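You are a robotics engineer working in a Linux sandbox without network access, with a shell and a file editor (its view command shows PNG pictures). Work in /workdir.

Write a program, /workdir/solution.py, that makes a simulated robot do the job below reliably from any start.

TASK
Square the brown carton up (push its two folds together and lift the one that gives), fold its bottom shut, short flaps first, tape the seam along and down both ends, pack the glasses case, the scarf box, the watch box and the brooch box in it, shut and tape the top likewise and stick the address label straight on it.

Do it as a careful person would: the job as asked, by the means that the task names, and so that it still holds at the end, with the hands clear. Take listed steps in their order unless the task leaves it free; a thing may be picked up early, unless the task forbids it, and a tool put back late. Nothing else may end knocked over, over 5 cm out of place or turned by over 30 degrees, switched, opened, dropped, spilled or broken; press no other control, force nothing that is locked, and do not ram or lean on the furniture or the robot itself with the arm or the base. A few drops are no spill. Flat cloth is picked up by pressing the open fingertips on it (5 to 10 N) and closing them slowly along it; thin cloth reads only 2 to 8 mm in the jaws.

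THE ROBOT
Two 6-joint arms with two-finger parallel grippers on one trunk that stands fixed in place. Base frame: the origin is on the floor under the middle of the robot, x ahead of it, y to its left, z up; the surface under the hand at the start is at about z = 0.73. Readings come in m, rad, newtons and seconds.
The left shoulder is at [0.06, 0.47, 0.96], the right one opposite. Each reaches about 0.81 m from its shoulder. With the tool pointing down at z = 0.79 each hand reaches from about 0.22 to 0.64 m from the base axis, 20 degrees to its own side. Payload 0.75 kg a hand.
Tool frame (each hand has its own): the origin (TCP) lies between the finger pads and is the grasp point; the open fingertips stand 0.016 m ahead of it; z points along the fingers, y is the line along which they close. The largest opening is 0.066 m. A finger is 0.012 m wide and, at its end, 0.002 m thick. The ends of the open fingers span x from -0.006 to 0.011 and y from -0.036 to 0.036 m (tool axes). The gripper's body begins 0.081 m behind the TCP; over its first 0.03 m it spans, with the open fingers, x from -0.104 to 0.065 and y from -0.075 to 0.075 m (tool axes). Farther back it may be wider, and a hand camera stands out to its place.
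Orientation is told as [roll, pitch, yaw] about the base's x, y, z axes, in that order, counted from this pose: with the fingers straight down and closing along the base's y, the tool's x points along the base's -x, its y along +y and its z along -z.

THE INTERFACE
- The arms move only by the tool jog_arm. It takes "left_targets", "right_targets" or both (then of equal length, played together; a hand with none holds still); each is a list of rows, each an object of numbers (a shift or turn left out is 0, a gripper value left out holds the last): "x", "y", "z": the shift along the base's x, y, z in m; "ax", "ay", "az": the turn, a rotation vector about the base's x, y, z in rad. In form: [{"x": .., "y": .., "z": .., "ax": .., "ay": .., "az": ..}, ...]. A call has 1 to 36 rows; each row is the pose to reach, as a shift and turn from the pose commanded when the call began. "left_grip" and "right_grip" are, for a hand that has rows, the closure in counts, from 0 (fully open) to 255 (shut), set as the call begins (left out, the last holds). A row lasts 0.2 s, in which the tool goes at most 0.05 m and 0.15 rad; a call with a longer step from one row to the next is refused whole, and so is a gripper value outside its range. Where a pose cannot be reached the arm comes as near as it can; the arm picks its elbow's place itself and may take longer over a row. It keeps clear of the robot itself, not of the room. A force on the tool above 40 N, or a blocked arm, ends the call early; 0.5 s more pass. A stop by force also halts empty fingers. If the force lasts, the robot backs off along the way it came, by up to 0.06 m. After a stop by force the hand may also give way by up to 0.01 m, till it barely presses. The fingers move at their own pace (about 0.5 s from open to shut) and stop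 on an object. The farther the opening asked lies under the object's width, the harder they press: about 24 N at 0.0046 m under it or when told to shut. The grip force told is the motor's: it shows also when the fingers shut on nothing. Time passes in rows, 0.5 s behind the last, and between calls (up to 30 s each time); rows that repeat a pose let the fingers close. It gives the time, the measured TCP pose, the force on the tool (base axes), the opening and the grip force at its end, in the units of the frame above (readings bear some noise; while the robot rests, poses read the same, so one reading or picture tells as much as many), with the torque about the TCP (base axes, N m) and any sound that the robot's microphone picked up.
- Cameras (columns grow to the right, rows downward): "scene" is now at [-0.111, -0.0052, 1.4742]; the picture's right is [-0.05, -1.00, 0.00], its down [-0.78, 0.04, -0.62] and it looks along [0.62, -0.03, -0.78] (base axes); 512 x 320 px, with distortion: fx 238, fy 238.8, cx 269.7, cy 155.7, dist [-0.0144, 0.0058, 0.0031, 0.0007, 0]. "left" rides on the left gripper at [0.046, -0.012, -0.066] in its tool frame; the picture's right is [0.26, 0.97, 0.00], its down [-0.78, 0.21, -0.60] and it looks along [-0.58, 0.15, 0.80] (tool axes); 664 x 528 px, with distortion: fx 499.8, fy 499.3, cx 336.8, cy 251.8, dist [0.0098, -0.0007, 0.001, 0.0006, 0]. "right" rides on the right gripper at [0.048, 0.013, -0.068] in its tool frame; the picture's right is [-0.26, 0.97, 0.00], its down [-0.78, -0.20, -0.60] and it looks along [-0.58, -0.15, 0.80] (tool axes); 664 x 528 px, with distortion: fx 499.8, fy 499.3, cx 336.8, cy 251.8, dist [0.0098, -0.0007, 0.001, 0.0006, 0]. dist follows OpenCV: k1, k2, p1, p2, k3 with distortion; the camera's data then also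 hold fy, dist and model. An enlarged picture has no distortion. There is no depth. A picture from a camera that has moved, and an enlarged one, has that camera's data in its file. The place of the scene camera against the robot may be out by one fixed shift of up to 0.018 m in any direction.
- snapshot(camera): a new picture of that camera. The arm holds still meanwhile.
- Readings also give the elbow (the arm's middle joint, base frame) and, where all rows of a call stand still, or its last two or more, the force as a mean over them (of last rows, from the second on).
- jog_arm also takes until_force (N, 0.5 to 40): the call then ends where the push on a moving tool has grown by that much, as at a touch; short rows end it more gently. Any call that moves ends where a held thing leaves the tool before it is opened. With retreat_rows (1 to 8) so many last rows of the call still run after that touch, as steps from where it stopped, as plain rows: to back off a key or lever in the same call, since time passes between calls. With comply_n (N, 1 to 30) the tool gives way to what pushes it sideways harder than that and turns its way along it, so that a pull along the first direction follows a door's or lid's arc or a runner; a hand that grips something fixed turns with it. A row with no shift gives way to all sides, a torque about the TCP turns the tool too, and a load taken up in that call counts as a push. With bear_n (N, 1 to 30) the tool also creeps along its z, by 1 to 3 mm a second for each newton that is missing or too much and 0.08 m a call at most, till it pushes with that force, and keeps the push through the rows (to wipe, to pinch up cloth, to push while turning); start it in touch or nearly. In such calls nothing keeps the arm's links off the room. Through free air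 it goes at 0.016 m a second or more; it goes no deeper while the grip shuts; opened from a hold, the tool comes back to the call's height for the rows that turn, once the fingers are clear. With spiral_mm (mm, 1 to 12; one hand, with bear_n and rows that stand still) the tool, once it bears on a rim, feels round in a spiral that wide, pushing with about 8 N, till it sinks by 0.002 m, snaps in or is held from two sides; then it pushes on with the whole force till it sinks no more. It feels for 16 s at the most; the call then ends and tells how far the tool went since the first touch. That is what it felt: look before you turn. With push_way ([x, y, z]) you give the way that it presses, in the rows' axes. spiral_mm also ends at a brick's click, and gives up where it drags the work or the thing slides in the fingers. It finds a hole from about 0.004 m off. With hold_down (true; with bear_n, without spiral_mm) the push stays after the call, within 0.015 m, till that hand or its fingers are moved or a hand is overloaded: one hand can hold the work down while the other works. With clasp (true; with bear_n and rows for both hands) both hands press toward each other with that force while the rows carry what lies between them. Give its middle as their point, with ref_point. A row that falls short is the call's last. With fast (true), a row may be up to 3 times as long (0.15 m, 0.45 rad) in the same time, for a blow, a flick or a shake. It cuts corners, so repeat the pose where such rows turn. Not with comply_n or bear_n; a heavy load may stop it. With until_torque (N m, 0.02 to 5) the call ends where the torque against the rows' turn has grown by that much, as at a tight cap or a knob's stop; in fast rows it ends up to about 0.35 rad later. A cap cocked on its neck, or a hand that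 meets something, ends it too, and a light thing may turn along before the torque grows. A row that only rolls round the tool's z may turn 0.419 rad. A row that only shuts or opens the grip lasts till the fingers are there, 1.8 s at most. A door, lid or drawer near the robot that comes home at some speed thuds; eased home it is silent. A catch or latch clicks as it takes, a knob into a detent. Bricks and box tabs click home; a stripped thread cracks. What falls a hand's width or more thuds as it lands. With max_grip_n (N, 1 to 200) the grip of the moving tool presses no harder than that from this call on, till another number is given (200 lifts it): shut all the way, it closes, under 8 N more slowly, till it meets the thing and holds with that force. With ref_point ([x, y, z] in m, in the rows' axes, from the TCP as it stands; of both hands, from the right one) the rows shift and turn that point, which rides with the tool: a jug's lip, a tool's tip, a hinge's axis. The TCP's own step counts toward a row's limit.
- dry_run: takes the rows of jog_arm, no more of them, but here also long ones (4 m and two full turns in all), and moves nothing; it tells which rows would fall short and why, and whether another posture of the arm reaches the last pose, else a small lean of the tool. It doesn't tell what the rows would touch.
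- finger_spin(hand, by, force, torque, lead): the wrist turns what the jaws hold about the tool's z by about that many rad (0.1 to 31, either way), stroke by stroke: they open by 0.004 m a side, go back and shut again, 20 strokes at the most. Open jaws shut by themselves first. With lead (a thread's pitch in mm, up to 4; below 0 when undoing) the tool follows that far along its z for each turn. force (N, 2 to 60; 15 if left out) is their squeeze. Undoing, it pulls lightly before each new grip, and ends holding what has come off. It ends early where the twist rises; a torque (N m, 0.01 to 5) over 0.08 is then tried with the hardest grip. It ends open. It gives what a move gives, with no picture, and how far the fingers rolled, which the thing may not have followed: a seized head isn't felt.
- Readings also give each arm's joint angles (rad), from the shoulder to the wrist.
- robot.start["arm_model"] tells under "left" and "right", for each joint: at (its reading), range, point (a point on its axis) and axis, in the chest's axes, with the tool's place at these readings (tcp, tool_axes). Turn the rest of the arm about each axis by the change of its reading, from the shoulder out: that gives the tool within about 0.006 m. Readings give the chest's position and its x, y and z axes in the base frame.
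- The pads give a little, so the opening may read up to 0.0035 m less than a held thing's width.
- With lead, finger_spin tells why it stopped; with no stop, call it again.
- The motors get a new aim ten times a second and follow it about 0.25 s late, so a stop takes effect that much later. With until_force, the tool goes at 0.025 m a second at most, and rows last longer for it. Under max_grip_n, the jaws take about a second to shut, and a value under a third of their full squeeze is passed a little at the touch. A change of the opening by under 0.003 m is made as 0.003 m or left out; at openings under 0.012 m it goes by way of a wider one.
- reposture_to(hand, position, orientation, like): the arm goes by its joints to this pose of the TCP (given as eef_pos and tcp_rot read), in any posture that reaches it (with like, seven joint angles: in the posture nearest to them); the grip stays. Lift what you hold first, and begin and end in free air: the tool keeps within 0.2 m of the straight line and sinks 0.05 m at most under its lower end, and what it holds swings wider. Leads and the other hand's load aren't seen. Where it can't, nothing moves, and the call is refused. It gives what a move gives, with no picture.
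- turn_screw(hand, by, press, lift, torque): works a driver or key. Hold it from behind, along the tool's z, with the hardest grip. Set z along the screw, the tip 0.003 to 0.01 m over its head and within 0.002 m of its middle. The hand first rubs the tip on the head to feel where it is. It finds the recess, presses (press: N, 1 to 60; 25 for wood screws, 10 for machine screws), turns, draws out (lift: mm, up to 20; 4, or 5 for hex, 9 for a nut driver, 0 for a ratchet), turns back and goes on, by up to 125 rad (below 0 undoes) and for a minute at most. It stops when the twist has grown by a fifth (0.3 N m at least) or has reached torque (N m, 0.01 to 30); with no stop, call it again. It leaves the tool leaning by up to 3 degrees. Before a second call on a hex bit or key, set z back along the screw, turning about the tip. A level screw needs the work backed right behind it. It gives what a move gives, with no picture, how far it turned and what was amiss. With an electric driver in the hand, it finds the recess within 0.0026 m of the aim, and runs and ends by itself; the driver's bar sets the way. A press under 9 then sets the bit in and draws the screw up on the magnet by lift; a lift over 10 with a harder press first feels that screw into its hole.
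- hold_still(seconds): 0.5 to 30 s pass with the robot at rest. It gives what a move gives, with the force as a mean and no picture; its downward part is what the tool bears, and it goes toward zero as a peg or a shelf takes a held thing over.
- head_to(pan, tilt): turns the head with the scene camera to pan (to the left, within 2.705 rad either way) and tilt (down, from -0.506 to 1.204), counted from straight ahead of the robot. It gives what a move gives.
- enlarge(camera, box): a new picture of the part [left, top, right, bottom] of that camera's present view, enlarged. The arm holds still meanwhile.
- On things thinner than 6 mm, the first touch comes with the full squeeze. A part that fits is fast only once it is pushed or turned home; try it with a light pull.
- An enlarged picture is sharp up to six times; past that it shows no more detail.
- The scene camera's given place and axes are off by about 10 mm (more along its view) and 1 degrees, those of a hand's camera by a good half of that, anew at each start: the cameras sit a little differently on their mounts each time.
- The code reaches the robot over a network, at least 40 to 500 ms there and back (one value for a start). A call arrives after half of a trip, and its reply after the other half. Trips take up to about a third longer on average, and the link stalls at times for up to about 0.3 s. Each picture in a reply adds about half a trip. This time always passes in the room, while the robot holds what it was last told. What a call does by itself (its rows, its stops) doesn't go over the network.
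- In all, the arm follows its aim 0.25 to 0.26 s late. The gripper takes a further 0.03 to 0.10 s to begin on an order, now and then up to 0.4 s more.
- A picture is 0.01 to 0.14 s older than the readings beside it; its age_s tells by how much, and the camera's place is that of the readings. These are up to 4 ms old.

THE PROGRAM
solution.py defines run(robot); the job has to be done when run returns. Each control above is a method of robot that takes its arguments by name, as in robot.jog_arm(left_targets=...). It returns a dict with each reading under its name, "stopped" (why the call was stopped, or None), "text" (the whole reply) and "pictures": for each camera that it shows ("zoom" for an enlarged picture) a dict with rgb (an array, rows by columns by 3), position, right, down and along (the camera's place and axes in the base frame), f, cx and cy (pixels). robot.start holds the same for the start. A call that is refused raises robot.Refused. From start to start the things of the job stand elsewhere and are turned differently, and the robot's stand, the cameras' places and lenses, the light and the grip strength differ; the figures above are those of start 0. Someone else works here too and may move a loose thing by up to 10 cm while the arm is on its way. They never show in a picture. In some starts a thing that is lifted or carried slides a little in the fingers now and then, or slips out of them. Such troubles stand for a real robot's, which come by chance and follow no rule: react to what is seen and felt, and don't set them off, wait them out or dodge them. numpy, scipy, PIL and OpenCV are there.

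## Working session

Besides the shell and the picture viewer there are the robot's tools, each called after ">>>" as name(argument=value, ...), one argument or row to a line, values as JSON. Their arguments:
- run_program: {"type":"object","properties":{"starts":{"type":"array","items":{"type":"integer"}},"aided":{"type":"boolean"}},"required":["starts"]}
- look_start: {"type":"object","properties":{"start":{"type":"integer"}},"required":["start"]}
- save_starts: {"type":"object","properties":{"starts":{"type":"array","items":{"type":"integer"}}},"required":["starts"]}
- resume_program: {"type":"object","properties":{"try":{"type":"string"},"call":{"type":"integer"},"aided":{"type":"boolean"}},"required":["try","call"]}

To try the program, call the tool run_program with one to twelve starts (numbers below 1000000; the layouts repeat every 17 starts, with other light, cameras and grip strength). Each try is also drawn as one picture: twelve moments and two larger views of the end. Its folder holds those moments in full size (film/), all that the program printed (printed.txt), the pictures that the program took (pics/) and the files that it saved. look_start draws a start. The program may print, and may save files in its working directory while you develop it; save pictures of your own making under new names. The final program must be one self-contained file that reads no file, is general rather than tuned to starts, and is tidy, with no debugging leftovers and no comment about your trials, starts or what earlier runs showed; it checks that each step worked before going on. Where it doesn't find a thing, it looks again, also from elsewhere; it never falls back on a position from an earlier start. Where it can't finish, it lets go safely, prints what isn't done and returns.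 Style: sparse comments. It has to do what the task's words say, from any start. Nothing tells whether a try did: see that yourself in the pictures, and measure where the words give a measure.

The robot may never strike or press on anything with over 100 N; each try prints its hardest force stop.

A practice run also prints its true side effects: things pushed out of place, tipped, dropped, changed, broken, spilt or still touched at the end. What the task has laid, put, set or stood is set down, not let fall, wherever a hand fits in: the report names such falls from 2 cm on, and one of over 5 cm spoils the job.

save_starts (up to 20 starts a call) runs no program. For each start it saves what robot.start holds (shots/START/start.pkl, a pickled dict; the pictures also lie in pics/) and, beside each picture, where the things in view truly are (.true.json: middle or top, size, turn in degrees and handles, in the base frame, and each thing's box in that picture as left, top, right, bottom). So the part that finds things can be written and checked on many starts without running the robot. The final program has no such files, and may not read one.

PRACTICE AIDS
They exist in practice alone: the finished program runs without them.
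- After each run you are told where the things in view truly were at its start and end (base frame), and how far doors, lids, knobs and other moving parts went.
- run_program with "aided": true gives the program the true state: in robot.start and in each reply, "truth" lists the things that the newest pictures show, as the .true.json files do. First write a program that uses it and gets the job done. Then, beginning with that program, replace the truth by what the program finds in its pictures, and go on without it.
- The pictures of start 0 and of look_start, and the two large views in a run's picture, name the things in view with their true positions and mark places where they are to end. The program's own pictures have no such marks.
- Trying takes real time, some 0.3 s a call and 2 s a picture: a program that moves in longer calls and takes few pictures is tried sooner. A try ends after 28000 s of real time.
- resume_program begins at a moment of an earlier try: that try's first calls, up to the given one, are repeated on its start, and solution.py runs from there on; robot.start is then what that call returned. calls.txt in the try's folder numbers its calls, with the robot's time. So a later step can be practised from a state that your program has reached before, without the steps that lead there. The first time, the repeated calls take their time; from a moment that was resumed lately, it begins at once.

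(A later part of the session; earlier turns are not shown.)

```bash
cd /workdir && cat src/70_pack.py src/80_label.py
```

```text
# Packing

SLOTS = {"glasses case": (-0.035, 0.034), "scarf box": (-0.042, -0.034), "watch box": (0.07, -0.034), "brooch box": (0.078, 0.034)}
ITEM_GRIP = 8
FLOOR = TABLE + 2 * BOARD


def item_grasp(item, turned, tilt):
    """The hand on an item, leaning by tilt toward its camera's side."""
    R = rz(item.yaw + turned + np.pi) @ DOWN @ ry(tilt)
    return item.middle + Z * (item.height - 0.012) - 0.008 * R[:, 2], R


def fits(hand, pose, blocks, margin=0.004):
    """Whether the hand can come straight down to this pose."""
    return min(slack(hand, (pose[0] + Z * up, pose[1])) for up in (0, 0.07)) > 0.06 and clearance(hand, pose, blocks) > margin


def holds(item, blocks, hands=HANDS, tilts=sorted(range(-40, 35, 5), key=abs), margin=0.004):
    return ((hand, (turned, rad(tilt))) for tilt in tilts for turned in np.arange(0, 2 * np.pi, item.period) for hand in hands
            if fits(hand, item_grasp(item, turned, rad(tilt)), blocks, margin))


def packing_hold(item, blocks, margin=0.004):
    return next(holds(item, blocks, ["right"], (0, 10, 20)[::1 if item.length > 0.1 else -1], margin), None)


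def relay(rig, item):
    """A hand, its hold and a free place for the item, from where the right hand can pack it."""
    blocks = rig.others("table", item.name)
    grips = list(holds(item, blocks))
    places = [item.moved((x, y), a) for x in np.arange(rig.edge + 0.035, 0.47, 0.02) for y in np.arange(-0.02, 0.17, 0.02)
              for a in np.arange(8) * np.pi / 8] if grips else []
    places.sort(key=lambda p: norm((p.middle - vec(rig.edge + 0.07, 0.06, TABLE)) * (1, 0.7, 0)))
    for place in places:
        if place.skin()[:, 0].min() > rig.edge - 0.015 and gap_to_blocks(place.skin(), 0.016, blocks) > 0 and packing_hold(place, blocks, 0.01):
            for (hand, hold), flip in itertools.product(grips, (0, np.pi)):
                if fits(hand, item_grasp(place, hold[0] + flip, hold[1]), blocks, 0.006):
                    return hand, hold, item.moved(place.middle, place.yaw + flip)
    return None


def dragging(item, turned, tilt, move, share=0.0, up=0.0):
    """Both fingertips on an item's top, toward its trailing side, so that it does not tip."""
    point = item.middle + move * share - unit(move) * 0.007 + Z * (item.height + up)
    return tip_at(point, rz(item.yaw + turned + np.pi / 2) @ DOWN @ ry(tilt))


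def freeing(rig, items):
    """An item, a hand, its hold and a short drag after which the item can be taken."""
    for (far, margin), item in itertools.product(((0.03, 0.01), (0.05, 0.01), (0.08, 0.008), (0.12, 0.005), (0.05, 0.004)), items):
        blocks, skin = rig.others("table", item.name), item.skin()
        for move in sorted(RING * far, key=lambda m: m[0] + 0.3 * m[1]):
            gaps = [gap_to_blocks(skin + move * t, 0, blocks) for t in np.linspace(0, 1, 6)]
            if min(gaps) > min(gaps[0], 0.004) - 0.002 and item.middle[0] + move[0] > rig.edge + 0.04 \
                    and any(holds(item.moved(item.middle + move, item.yaw), blocks, margin=margin)):
                for tilt, turned, hand in itertools.product(rad((0, 10, -10, 15, -15, 20, -20)), (0, np.pi), HANDS):
                    if all(fits(hand, dragging(item, turned, tilt, move, t), blocks, 0.002) for t in (0, 1)):
                        return item, hand, (turned, tilt, move)
    return None


def hover_over(rig, hand, item, grasp, opening):
    """Brings the hand over an item. Gives the item as the hand's camera sees it, if the grasp still fits there."""
    rig.park(HANDS[1 - HANDS.index(hand)])
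    for _ in range(3):
        p, R = grasp(item)
        rig.go(hand, (p + Z * 0.06, R), grip=opening)
        view = rig.look(hand)
        found = item_evidence(rig, view, item.name)
        seen = fit_item(view, found, item, 0.003, stay=40)[0]
        print("   hover", ((seen.middle - item.middle)[:2] * 1000).round(1), np.degrees(seen.yaw - item.yaw).round(1), vec(edge_match(view, found, seen.parts())).round(2))  #dev
        if min(edge_match(view, found, seen.parts()) - vec(0.85, 0.1)) < 0:
            seen = find_item(rig, item.name, item.middle, [hand])
            seen = seen.moved(seen.middle, item.yaw + wrap(seen.yaw - item.yaw, item.period))
        if apart(keep(rig, seen), item) < 0.008:
            return seen
        if seen.size != item.size or not fits(hand, grasp(seen), rig.others("table", item.name), 0):
            break
        item = seen
    rig.park(hand)
    return None


def drag_free(rig, item, hand, hold):
    def tips(share, up=0.0, press=0.0):
        p, R = dragging(item, *hold, share, up)
        return pressing(hand, (p, R), (unit(hold[2]) * 0.4 * share - Z) * press, p + 0.016 * R[:, 2])

    item = hover_over(rig, hand, item, lambda seen: dragging(seen, *hold), item.length * 0.45)
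    if item:
        rig.line(hand, tips(0, 0.01), speed=0.02)
        rig.settle(hand)
        rig.line(hand, tips(0), tips(0, 0, 4), tips(1, 0, 4), speed=0.007, rest=2)
        rig.note("dragged")
        rig.line(hand, tips(1), tips(1, 0.06), speed=0.012)


def corners_in_hand(item, hold):
    p, R = item_grasp(item, *hold)
    return (slab(item.middle, item.yaw, item.length, item.width, TABLE, TABLE + item.height) - p) @ R


def slot_pose(box, item, hold):
    """The hand leans away from the walls: the long things go to the near end and the small ones to the far end."""
    along, across = SLOTS[item.name]
    small = along > 0
    R = turn(box.along * rad(12) * np.sign(across)) @ rz(box.yaw + np.pi * small) @ DOWN @ ry(max(hold[1], rad(21) * small))
    corners = corners_in_hand(item, hold) @ R.T
    point = box.at(along, across) - corners.mean(0)
    return vec(point[0], point[1], FLOOR + 0.004 - corners[:, 2].min()), R


def holding(rig, hand):
    return len(rig.load[hand]) > 0 and rig.width(hand) > 0.012


def take(rig, hand, item, hold):
    """Tells whether the item is in the hand."""
    item = hover_over(rig, hand, item, lambda seen: item_grasp(seen, *hold), FULL)
    if not item:
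        return False
    p, R = item_grasp(item, *hold)
    rig.line(hand, (p + Z * 0.03, R), speed=0.02)
    rig.settle(hand, within=0.0015)
    rig.line(hand, (p, R), speed=0.01, rest=1)
    rig.note("touch")
    if rig.pose(hand)[0][2] > p[2] + 0.007 or abs(rig.grip(hand, 0, rest=8, max_grip_n=ITEM_GRIP) - item.width) > 0.007:
        rig.grip(hand, FULL)
        rig.line(hand, (p + Z * 0.07, R), speed=0.02)
        rig.park(hand)
        return False
    corners = corners_in_hand(item, hold)
    rig.load[hand] = [np.c_[[corners[[0, 1, 4, 5]].mean(0), corners.mean(0), corners[[2, 3, 6, 7]].mean(0)], np.full(3, 0.03)]]
    del rig.blocks[item.name]
    rig.line(hand, (p + Z * 0.07, R), speed=0.015)
    rig.note("lifted")
    return True


def let_go(rig, hand, item):
    if not holding(rig, hand):
        raise Failed(f"the {item.name} has left the hand")
    rig.grip(hand, min(item.width + 0.009, FULL), rest=3)
    rig.load[hand] = ()


def put_down(rig, hand, place, hold):
    p, R = item_grasp(place, *hold)
    rig.go(hand, (p + Z * 0.07, R), pace=0.7)
    rig.line(hand, (p + Z * 0.015, R), speed=0.015)
    rig.settle(hand)
    rig.line(hand, (p + Z * 0.001, R), speed=0.008)
    let_go(rig, hand, keep(rig, place))
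    rig.line(hand, (p + Z * 0.07, R), speed=0.02)


def put_in(rig, item, hold):
    def over(box):
        p, R = slot_pose(box, item, hold)
        inward = box.at(0, 0) - box.at(*(SLOTS[item.name] * vec(0.4, 0.7)))
        return vec(p[0], p[1], box.rim + FLAP + 0.06) + inward, R

    box = approach(rig.things["carton"], lambda b: rig.go("right", over(b), pace=0.7), lambda b: find_box(rig, b))
    (high, _), (p, R) = over(box), slot_pose(box, item, hold)
    rig.line("right", (high - Z * 0.02, R), speed=0.015)
    rig.settle("right")
    rig.line("right", (high - Z * 0.09, R), (p + Z * 0.05, R), speed=0.015)
    rig.settle("right")
    rig.line("right", (p, R), speed=0.008, rest=1)
    rig.note("in")
    if rig.pose("right")[0][2] > p[2] + 0.015:
        raise Failed(f"the {item.name} does not go down into the carton")
    let_go(rig, "right", item)
    del rig.things[item.name]
    rig.line("right", (p + Z * 0.04, R), (high - Z * 0.09, R), (high, R), speed=0.02)
    rig.note("out")


def carry(rig, item, hand, hold, place=None):
    """Takes an item to a place on the table or into the carton; after a hitch it is tried again or set back."""
    if not take(rig, hand, item, hold):
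        return
    for goal in (place, place, item):
        try:
            return put_down(rig, hand, goal, hold) if goal else put_in(rig, item, hold)
        except Failed as trouble:
            if not holding(rig, hand):
                raise
            print("Carrying on:", trouble)
            rig.resync(hand)
            rig.shift(hand, Z * max(0.97 - rig.aim[hand][0][2], 0), speed=0.02)
    raise Failed(f"the {item.name} cannot be set down")


def seen_inside(rig, name):
    box = rig.things["carton"]
    inside = [slab(box.middle, box.yaw, LONG, SHORT, TABLE, box.rim)]
    view = rig.peer("right", box.at(0, 0, -WALL), [box.at(*at) for at in ((0, 0, 0.22), (-0.03, -0.03, 0.22), (0, -0.06, 0.25))])
    rig.park("right")
    return bool(view and patches(view, item_evidence(rig, view, name) * outline(view, inside), FLOOR + 0.03, 0.0008))


def items_left(rig):
    """Looks for the items that have not been packed. One that has slipped from the hand may lie in the carton."""
    view = rig.zoom(vec(0.43, 0.1, TABLE), 3)
    for name in [n for n in ITEMS if n in rig.things]:
        item = spot_item(rig, view, name)
        if item:
            keep(rig, item)
        elif name not in rig.blocks and seen_inside(rig, name):
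            del rig.things[name]
        else:
            find_item(rig, name, rig.things[name].middle, HANDS)
    return sorted((rig.things[n] for n in ITEMS if n in rig.things), key=lambda i: norm(i.middle - vec(rig.edge + 0.04, 0.05, TABLE)))


def pack_next(rig, items):
    """Only the right hand reaches into the carton, so far items are first set nearer, and hemmed ones are first drawn free."""
    for item in items:
        plan = packing_hold(item, rig.others("table", item.name))
        if plan:
            print("pack", item.name, np.degrees(plan[1]))  #dev
            return carry(rig, item, *plan)
    for item in items:
        plan = relay(rig, item)
        if plan:
            print("relay", item.name, plan[0], np.degrees(plan[1]), plan[2].middle, np.degrees(plan[2].yaw))  #dev
            carry(rig, item, *plan)
            return rig.park(plan[0])
    plan = freeing(rig, items)
    if plan:
        print("drag", plan[0].name, plan[1], plan[2][2][:2] * 100)  #dev
        drag_free(rig, *plan)
        return rig.park(*HANDS)
    box, aside = rig.things["carton"], free_place(rig, 0.39, -0.32, 0, LOW_RIM)
    if apart(box, aside) < 0.03:
        raise Failed("there is no way to take the " + " or the ".join(i.name for i in items))
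    print("slide", "aside")  #dev
    return slide(rig, box, aside, (-1, 0))


def pack(rig):
    for _ in range(20):
        items = items_left(rig)
        if not items:
            return
        try:
            pack_next(rig, items)
        except Failed as trouble:
            print("Packing on:", trouble)
            rig.note("trouble")
            rig.withdraw(*HANDS)
    raise Failed("the items cannot all be taken")


# Labelling

LABEL = "address label"
LABEL_ASIDE = 0.04


def label_pinch(label, skew, back=0.0, up=0.0):
    """The left hand with its jaws over and under the near end of a level label, whose cross axis stays level in them."""
    R = rz(label.yaw) @ ry(rad(28)) @ rz(skew) @ facing(X, Y)
    p, R = tip_at(label.middle - heading(label.yaw) * (label.length / 2 - 0.013 + back) + Z * (label.height + up), R)
    return p - R[:, 0] * 0.0025, R


def label_place(box):
    return Item(LABEL, box.at(0, LABEL_ASIDE), box.yaw, (*SIZES[LABEL][:2], box.rim + BOARD - TABLE))


def peel_label(rig, skew):
    """Takes the label by its overhanging end and lifts it off its feeder."""
    for up in (-0.002, 0, -0.004):
        label = approach(rig.things[LABEL], lambda seen: rig.go("left", label_pinch(seen, skew, 0.05, 0.005), grip=0.03),
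                         lambda seen: find_item(rig, LABEL, seen.middle, ["left"]))
        rig.line("left", label_pinch(label, skew, 0.025, up), speed=0.02)
        rig.settle("left", within=0.001)
        rig.line("left", label_pinch(label, skew, 0, up), speed=0.01, rest=1)
        rig.grip("left", 0, rest=5, max_grip_n=200)
        lshow(rig, "shut")
        rig.line("left", label_pinch(label, skew, 0, 0.03), label_pinch(label, skew, 0.01, 0.1), speed=0.01)
        rig.load["left"] = [vec([(0, -0.03, 0.06, 0.05)])]
        lshow(rig, "up")
        rig.go("left", label_pinch(label_place(rig.things["carton"]), skew, -0.028, 0.1), pace=0.6)
        view = rig.zoom(label.middle, 4)
        if item_evidence(rig, view, LABEL)[outline(view, label.parts()) > 0].mean() < 0:
            return
        rig.load["left"] = ()
    raise Failed("the label does not come off its feeder")


def stick_label(rig):
    def press(along, up, force=0.0):
        point = place.middle + box.along * along + Z * (place.height + up)
        return pressing("right", tip_at(point, facing(-Z, box.along)), -Z * force, point)

    def lay(back, up):
        return label_pinch(place, skew, back, up)

    label, box = find_item(rig, LABEL, rig.things[LABEL].middle, HANDS), find_box(rig, rig.things["carton"], free=HANDS)
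    skew = max(rad(np.arange(-25, 6, 5)), key=lambda s: min(slack("left", label_pinch(at, s, *off)) for at in (label, label_place(box))
                                                            for off in ((0, 0), (0.05, 0), (0, 0.1))))
    print("skew", np.degrees(skew))  #dev
    peel_label(rig, skew)
    box = find_box(rig, box)
    place = label_place(box)
    rig.line("left", lay(-0.028, 0.075), speed=0.01)
    rig.settle("left", within=0.001)
    rig.line("left", lay(-0.026, 0.062), lay(-0.016, 0.045), lay(-0.005, 0.025), lay(0, 0.008), speed=0.005, rest=1)
    rig.go("right", press(0.04, 0.04), grip=0.045)
    rig.settle("right")
    rig.line("right", press(0.04, 0), press(0.04, 0, 6), speed=0.008, rest=3)
    lshow(rig, "pressed")
    rig.line("left", lay(0, 0.012), grip=0.008, rest=3)
    rig.load["left"] = ()
    rig.line("left", lay(0.03, 0.012), speed=0.005, rest=1)
    rig.line("left", lay(0.05, 0.06), speed=0.02)
    rig.park("left")
    for along in (0.02, 0, -0.02, -0.04):
        rig.line("right", press(along + 0.02, 0.008), press(along, 0.008), press(along, 0), press(along, 0, 6), speed=0.01, rest=2)
    rig.line("right", press(-0.04, 0), press(-0.04, 0.06), speed=0.02)
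    rig.park("right")
    lshow(rig, "done")
    place = label_place(find_box(rig, box))
    view = rig.zoom(place.middle + Z * place.height, 5)
    seen, (alike, _), _ = fit_item(view, item_evidence(rig, view, LABEL), place)
    print("label", alike, (seen.middle - place.middle) * 1000, np.degrees(seen.yaw - place.yaw))  #dev
    if alike < 0.8 or abs(seen.yaw - place.yaw) > rad(5):
        raise Failed("the label does not lie flat and straight on the carton")
```

```bash
cd /workdir; ls; wc -l src/*.py dev/*.py; cat dev/step.py; cat solution.py; cat dev/env.py; cat dev/job.py
```

```text
data
dev
pics
runs
shots
solution.py
src
src_091
start0
state
v
   215 src/10_geometry.py
   327 src/20_rig.py
   133 src/30_calibration.py
   125 src/40_seeing.py
   328 src/45_things.py
   458 src/50_carton.py
   298 src/60_tape.py
   256 src/70_pack.py
    78 src/80_label.py
    87 src/90_job.py
    22 dev/cal.py
    50 dev/dry.py
   142 dev/env.py
    25 dev/fit1.py
    14 dev/fit2.py
    14 dev/fitk.py
    17 dev/fric.py
    11 dev/job.py
    18 dev/kin.py
   208 dev/lib.py
    15 dev/mont.py
    50 dev/optcal.py
    11 dev/orth.py
    16 dev/overview.py
    36 dev/sq.py
     6 dev/step.py
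    10 dev/stub.py
    20 dev/t1.py
     8 dev/t10.py
     5 dev/t11.py
    12 dev/t12.py
    19 dev/t13.py
    13 dev/t14.py
    23 dev/t15.py
    12 dev/t16.py
    11 dev/t17.py
    14 dev/t18.py
    11 dev/t19.py
    23 dev/t2.py
    13 dev/t20.py
    10 dev/t21.py
    17 dev/t22.py
     6 dev/t23.py
    13 dev/t3.py
     9 dev/t30.py
    19 dev/t31.py
     9 dev/t32.py
     9 dev/t33.py
    19 dev/t4.py
    12 dev/t5.py
    23 dev/t6.py
    18 dev/t7.py
    14 dev/t8.py
    49 dev/t9.py
    14 dev/tcal.py
    32 dev/vis.py
  3427 total
import job,env,random
def run(robot):
    random.seed(str(robot.start['left_eef_pos']))
    env.UPRIGHT=random.choice((84,88)); env.LEAN=random.choice((0.08,0.16)); env.NEAR=random.choice((1.5,2.2))
    print('VARIANT',env.UPRIGHT,env.LEAN,env.NEAR)
    job.run(robot)
import sys,contextlib,traceback
sys.path.insert(0,'/workdir/dev')
def run(robot):
    with open('log.txt','w',buffering=1) as f, contextlib.redirect_stdout(f):
        try:
            import step
            step.run(robot)
        except Exception: print('CRASH',traceback.format_exc()[-900:])
    L=open('log.txt').read().splitlines()
    print(*[l[:250] for l in ([l for l in L if l.startswith('MARK')][-1:]+[l for l in L if l.startswith(('FAILED','CRASH','label '))])],sep='\n')
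"""dev harness: loads src/*.py into this namespace and adds state saving and truth"""
import glob,os,pickle,time,sys
for _f in sorted(glob.glob('/workdir/src/*.py')): exec(compile(open(_f).read(),_f,'exec'))
np.set_printoptions(precision=3,suppress=True,linewidth=170)
deg=np.degrees
class Spy:
    def __init__(s,robot):
        s._r=robot; s.start=robot.start; s.Refused=robot.Refused; s.n=0; s.truth={}; s.fresh={}; s.last=robot.start; s.log=[]; s._take(robot.start)
    def _take(s,r):
        if 'left_eef_pos' in r: s.last=r
        for t in r.get('truth') or []: s.truth[t['name']]=t
        if r.get('truth') and r.get('pictures'): s.fresh={t['name']:t for t in r['truth']}
    def __getattr__(s,k):
        f=getattr(s._r,k)
        def g(**kw):
            s.n+=1
            try: r=f(**kw)
            except s.Refused as e: print(f'   [{s.n}] REFUSED {k}',str(e)[:200]); raise
            s._take(r)
            extra=[l for l in r['text'].split('\n') if l and not l.startswith(('time','left_','right_','chest','head','left joints','right joints','stops so far','hardest'))]
            if extra and k not in('snapshot','enlarge','head_to'): print(f'   [{s.n}]>>',' | '.join(extra).replace('the force on the tool changed by as much as was asked; the commanded pose now lies on the row\'s line, as far along as the tool got','touch')[:200])
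            if r.get('stopped') and 'left_force' in r: print('     F',r['left_force'],r['right_force'],'qL',r['left_joint angles'],'qR',r['right_joint angles'])
            return r
        return g
def _key(r): return vec(r['time'],*r['left_eef_pos'],*r['right_eef_pos'])
def mark(rig,name):
    spy=rig.robot; rig.now=spy.hold_still(seconds=0.5)
    d={k:v for k,v in rig.__dict__.items() if k!='robot'}
    pickle.dump((d,spy.n,spy.truth),open('/workdir/state/%s.pkl'%'_'.join(map(str,_key(rig.now))),'wb')); print(f'MARK {name} call {spy.n} t={rig.now["time"]}')
def begin(robot,cls=None):
    spy=Spy(robot); cls=cls or Rig
    if robot.start['time']==0: return cls(spy)
    me=_key(robot.start); c=[]
    for f in glob.glob('/workdir/state/*.pkl'):
        d=abs(vec([float(x) for x in os.path.basename(f)[:-4].split('_')])-me)
        if d[1:].max()<0.02 and d[0]<30: c.append((round(d[1:].max()*1000+d[0],1),-os.path.getmtime(f),f))
    d,spy.n,t=pickle.load(open(min(c)[2],'rb')); spy.truth={**t,**spy.truth}; print('resumed, mismatch',min(c)[0])
    rig=cls.__new__(cls); rig.__dict__.update(d); rig.robot=spy; rig.now=robot.start
    rig.rips=getattr(rig,'rips',0); rig.home=getattr(rig,'home',None)
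    if 'drift' not in d:
        rig.drift={h:np.zeros(6) for h in HANDS}; rig.trim={h:np.zeros(6) for h in HANDS}; rig.weight={h:(0.,np.zeros(3)) for h in HANDS}
    return rig
def say(rig,tag='',hs=HANDS):
    for h in hs:
        p,R=rig.pose(h)
        print(f"[{rig.robot.n}] {tag} {h[0]} p={p} e={((p-rig.aim[h][0])*1000).round()} er={deg(rotvec(R@rig.aim[h][1].T)).round()} F={vec(rig.now[h+'_force']).round()} w={rig.width(h)}".replace(". "," ").replace(".]","]").replace("  "," "))
def cframe(rig):
    """carton centre and axes (to left wall, to back wall, to top) from the newest truth"""
    T={k.replace('brown carton','').strip():v for k,v in rig.robot.fresh.items() if k.startswith('brown carton')}
    M={'':(0,-.0867,0),'back wall':(0,.0867,0),'left wall':(.1218,0,0),'right wall':(-.1218,0,0)}
    a=[];w=[]
    for k,v in M.items():
        if k in T: a.append(v); w.append(T[k]['centre'])
    for s,m in (('front',(0,-.0867,.051)),('back',(0,.0867,.051)),('left',(.1218,0,.047)),('right',(-.1218,0,.047))):
        for e,g in (('top',1),('bottom',-1)):
            k=f'{s} {e} flap'
            if k in T: a.append((m[0],m[1],m[2]*g)); w.append(T[k]['pivot'])
    if len(a)<3: return np.zeros(3),np.eye(3)
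    a=vec(a);w=vec(w); R=Rotation.align_vectors(w-w.mean(0),a-a.mean(0))[0].as_matrix()
    return w.mean(0)-R@a.mean(0),R
def cshow(rig,tag=''):
    c,R=cframe(rig); o=[]; F=rig.robot.fresh
    for n in ('left wall','left bottom','right bottom','front bottom','back bottom','left top','right top','front top','back top'):
        t=F.get('brown carton '+n+('' if 'wall' in n else ' flap'))
        if n=='left wall' and not t: t=F.get('brown carton right wall')
        o.append('%.0f'%t['now'] if t else '?')
    print(f'{tag}:',f'c={c} long={R[:,0].round(2)} up={R[:,2].round(2)}' if o[0]=='?' or abs(float(o[0])-90)<15 else '',f'wall {o[0]} B',*o[1:5],'T',*o[5:]); return c,R
def _note(rig,tag,times=2.2):
    rig.zoom(vec(0.42,-0.17,0.87),times)
    if tag in('touch','lifted','in','dragged'): print(tag,end=' ')
    else: cshow(rig,tag)
    if getattr(rig,'verbose',1): say(rig,'')
    if tag in('touch','lifted','in','out','dragged'):
        h=[h for h in HANDS if norm(rig.aim[h][0]-PARK[h][0])>.05]; say(rig,'',h)
        near=[t for n,t in rig.robot.fresh.items() if n in ITEMS and h and norm(vec(t['centre'])-rig.pose(h[0])[0])<.1]
        if tag in('lifted','in'): print('     ',*[f"{t['name'][:5]} {t['centre']} {t['yaw']} tilt {t['tilt']}" for t in near])
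Rig.note=_note
def now(rig,n):
    t=rig.robot.fresh.get('brown carton '+n) or rig.robot.truth.get('brown carton '+n); return t['now']
def gshow(tp,tag=''):
    rig,box=tp.rig,tp.box
    rig.zoom(box.at(0,0,0.03),2.0)
    g=rig.robot.fresh.get('red tape gun')
    o,G=rig.gun; p,R=rig.pose('right'); B=np.c_[box.along,box.across,Z]; t=''
    if g:
        d=unit(vec(g['centre'])-g['handles'][0]); dl=(R@G).T@d
        A=Rotation.align_vectors([d,(R@G)[:,2]],[unit(vec(.0934,.017,0)),Z],[np.inf,1])[0].as_matrix()
        ro=vec(g['handles'][0])+A@vec(.234,-.032,0); c,C=cframe(rig)
        al=C[:,0]*np.sign(C[:,0]@box.along); up=C[:,2]*np.sign(C[2,2]); T=np.c_[al,np.cross(up,al),up]
        u,v,w=(R@G).T; m=-deg(dl[2]); dt=g['tilt']-deg(np.arccos(w[2]))
        de,rho=np.linalg.solve([[.984,-.179],[-u[2],v[2]]],[m,dt]) if -u[2]<.85 else (m,0)
        t=f"TRUE {((T.T@(ro-c)-Z*.0505)*1000).round()} tw {deg(np.arctan2(dl[1],dl[0])-np.arctan2(0.017,0.0934)):.1f} droop {de:.1f} roll {rho:.0f} tilt {g['tilt']} box {(c[:2]*1000).round()}"
    print(f"   {tag} n {(tp.where()*1000).round()} rock {deg(tp.rock):.1f} {t}".replace(". "," ").replace(".]","]"))
def true_feeder(rig):
    l=rig.robot.truth['address label']; a=rad(l['yaw']); f=vec(l['centre'])+heading(a+np.pi/2)*0.026
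    return [block(f,a,.06,.059,.805),block(l['centre'],a,.038,.057,.806)]
def ishow(rig):
    for n in SIZES:
        t=rig.robot.fresh.get(n)
        if t: print('   ',n[:5],t['centre'],t['yaw'],t['tilt'],end=';')
    print()
def lshow(rig,tag,cam='left'):
    p,R=rig.pose(cam); rig.zoom(p+R[:,2]*0.05,5); l=rig.robot.fresh.get('address label')
    print(tag,'tip',p+R[:,2]*.016,'w',rig.width('left'),l and (l['centre'],l['yaw'],l['tilt'],l['foot_top_z']))

_search=Rig.search
def _s(rig,what,spot,point,times,free=()):
    n=[0]
    def sp(v):
        n[0]+=1; r=spot(v)
        if not r: print(f'   [{rig.robot.n}] miss {what} #{n[0]}',getattr(env_last,'v',''))
        return r
    r=_search(rig,what,sp,point,times,free)
    if what=='carton' and getattr(rig,'showfit',1) and not rig.gun: print(f'   fit {r.middle[:2]} {deg(r.yaw):.0f}',r.flaps.round() if hasattr(r,'flaps') else round(deg(r.angle)),env_last.v)
    return r
Rig.search=_s
class env_last: v=''
_likeness=likeness
def likeness(*a):
    r=_likeness(*a); env_last.v=vec(r).round(3); return r
_edge_match=edge_match
def edge_match(*a):
    r=_edge_match(*a); env_last.v=vec(r).round(3); env_last.all.append(env_last.v[0]); return r
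env_last.all=[]

def gauge(rig):
    """rigid map truth -> my frame, from items and gun on the table"""
    if not hasattr(rig,'gau'):
        a=[];b=[]
        for n in ITEMS+['address label']:
            t=rig.robot.truth.get(n)
            if t and n in rig.things: a.append(t['centre'][:2]); b.append(rig.things[n].middle[:2])
        t=rig.robot.truth['red tape gun']; g=rig.things['tape gun']
        a+=[t['handles'][0][:2]]*3; b+=[(g.origin+rz(g.yaw)@vec(-.234,.032,0))[:2]]*3
        a=vec(a);b=vec(b);A=a-a.mean(0);B=b-b.mean(0); th=np.arctan2((A[:,0]*B[:,1]-A[:,1]*B[:,0]).sum(),(A*B).sum())
        R=rz(th); rig.gau=R,np.r_[b.mean(0),0]-R@np.r_[a.mean(0),0]
        print('gauge',deg(th).round(2),rig.gau[1],'res',((a@R[:2,:2].T+rig.gau[1][:2]-b)*1000).round().ravel())
    return rig.gau
def fine(rig,tag=''):
    rig.zoom(vec(0.42,-0.17,0.89),3); F=rig.robot.fresh; c,R=cframe(rig)
    print(tag,c[:2],*[f"{n[0]}{F['brown carton '+n]['now']:.1f}" if 'brown carton '+n in F else '?' for n in ('left wall','left bottom flap','right bottom flap','front bottom flap','back bottom flap')],'up',R[:2,2].round(3),
      *[f"{h[0]} e={((rig.pose(h)[0]-rig.aim[h][0])*1000).round()} F={vec(rig.now[h+'_force']).round()}".replace(". "," ").replace(".]","]") for h in HANDS])
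from env import *
import env,traceback
VERBOSE=0
def run(robot,upto=99,stage=None):
    rig=begin(robot); rig.verbose=VERBOSE; rig.showfit=0; rig.blocks.update(ROOM)
    if stage is not None: rig.stage=stage
    for i,(name,step) in enumerate(env.STEPS[:upto]):
        if i<getattr(rig,'stage',0): continue
        t=time.process_time()
        if not attempt(rig,step): print('FAILED',name); return
        rig.stage=i+1; mark(rig,f'{i}:{name.replace(" ","_")} cpu {time.process_time()-t:.0f}')
```

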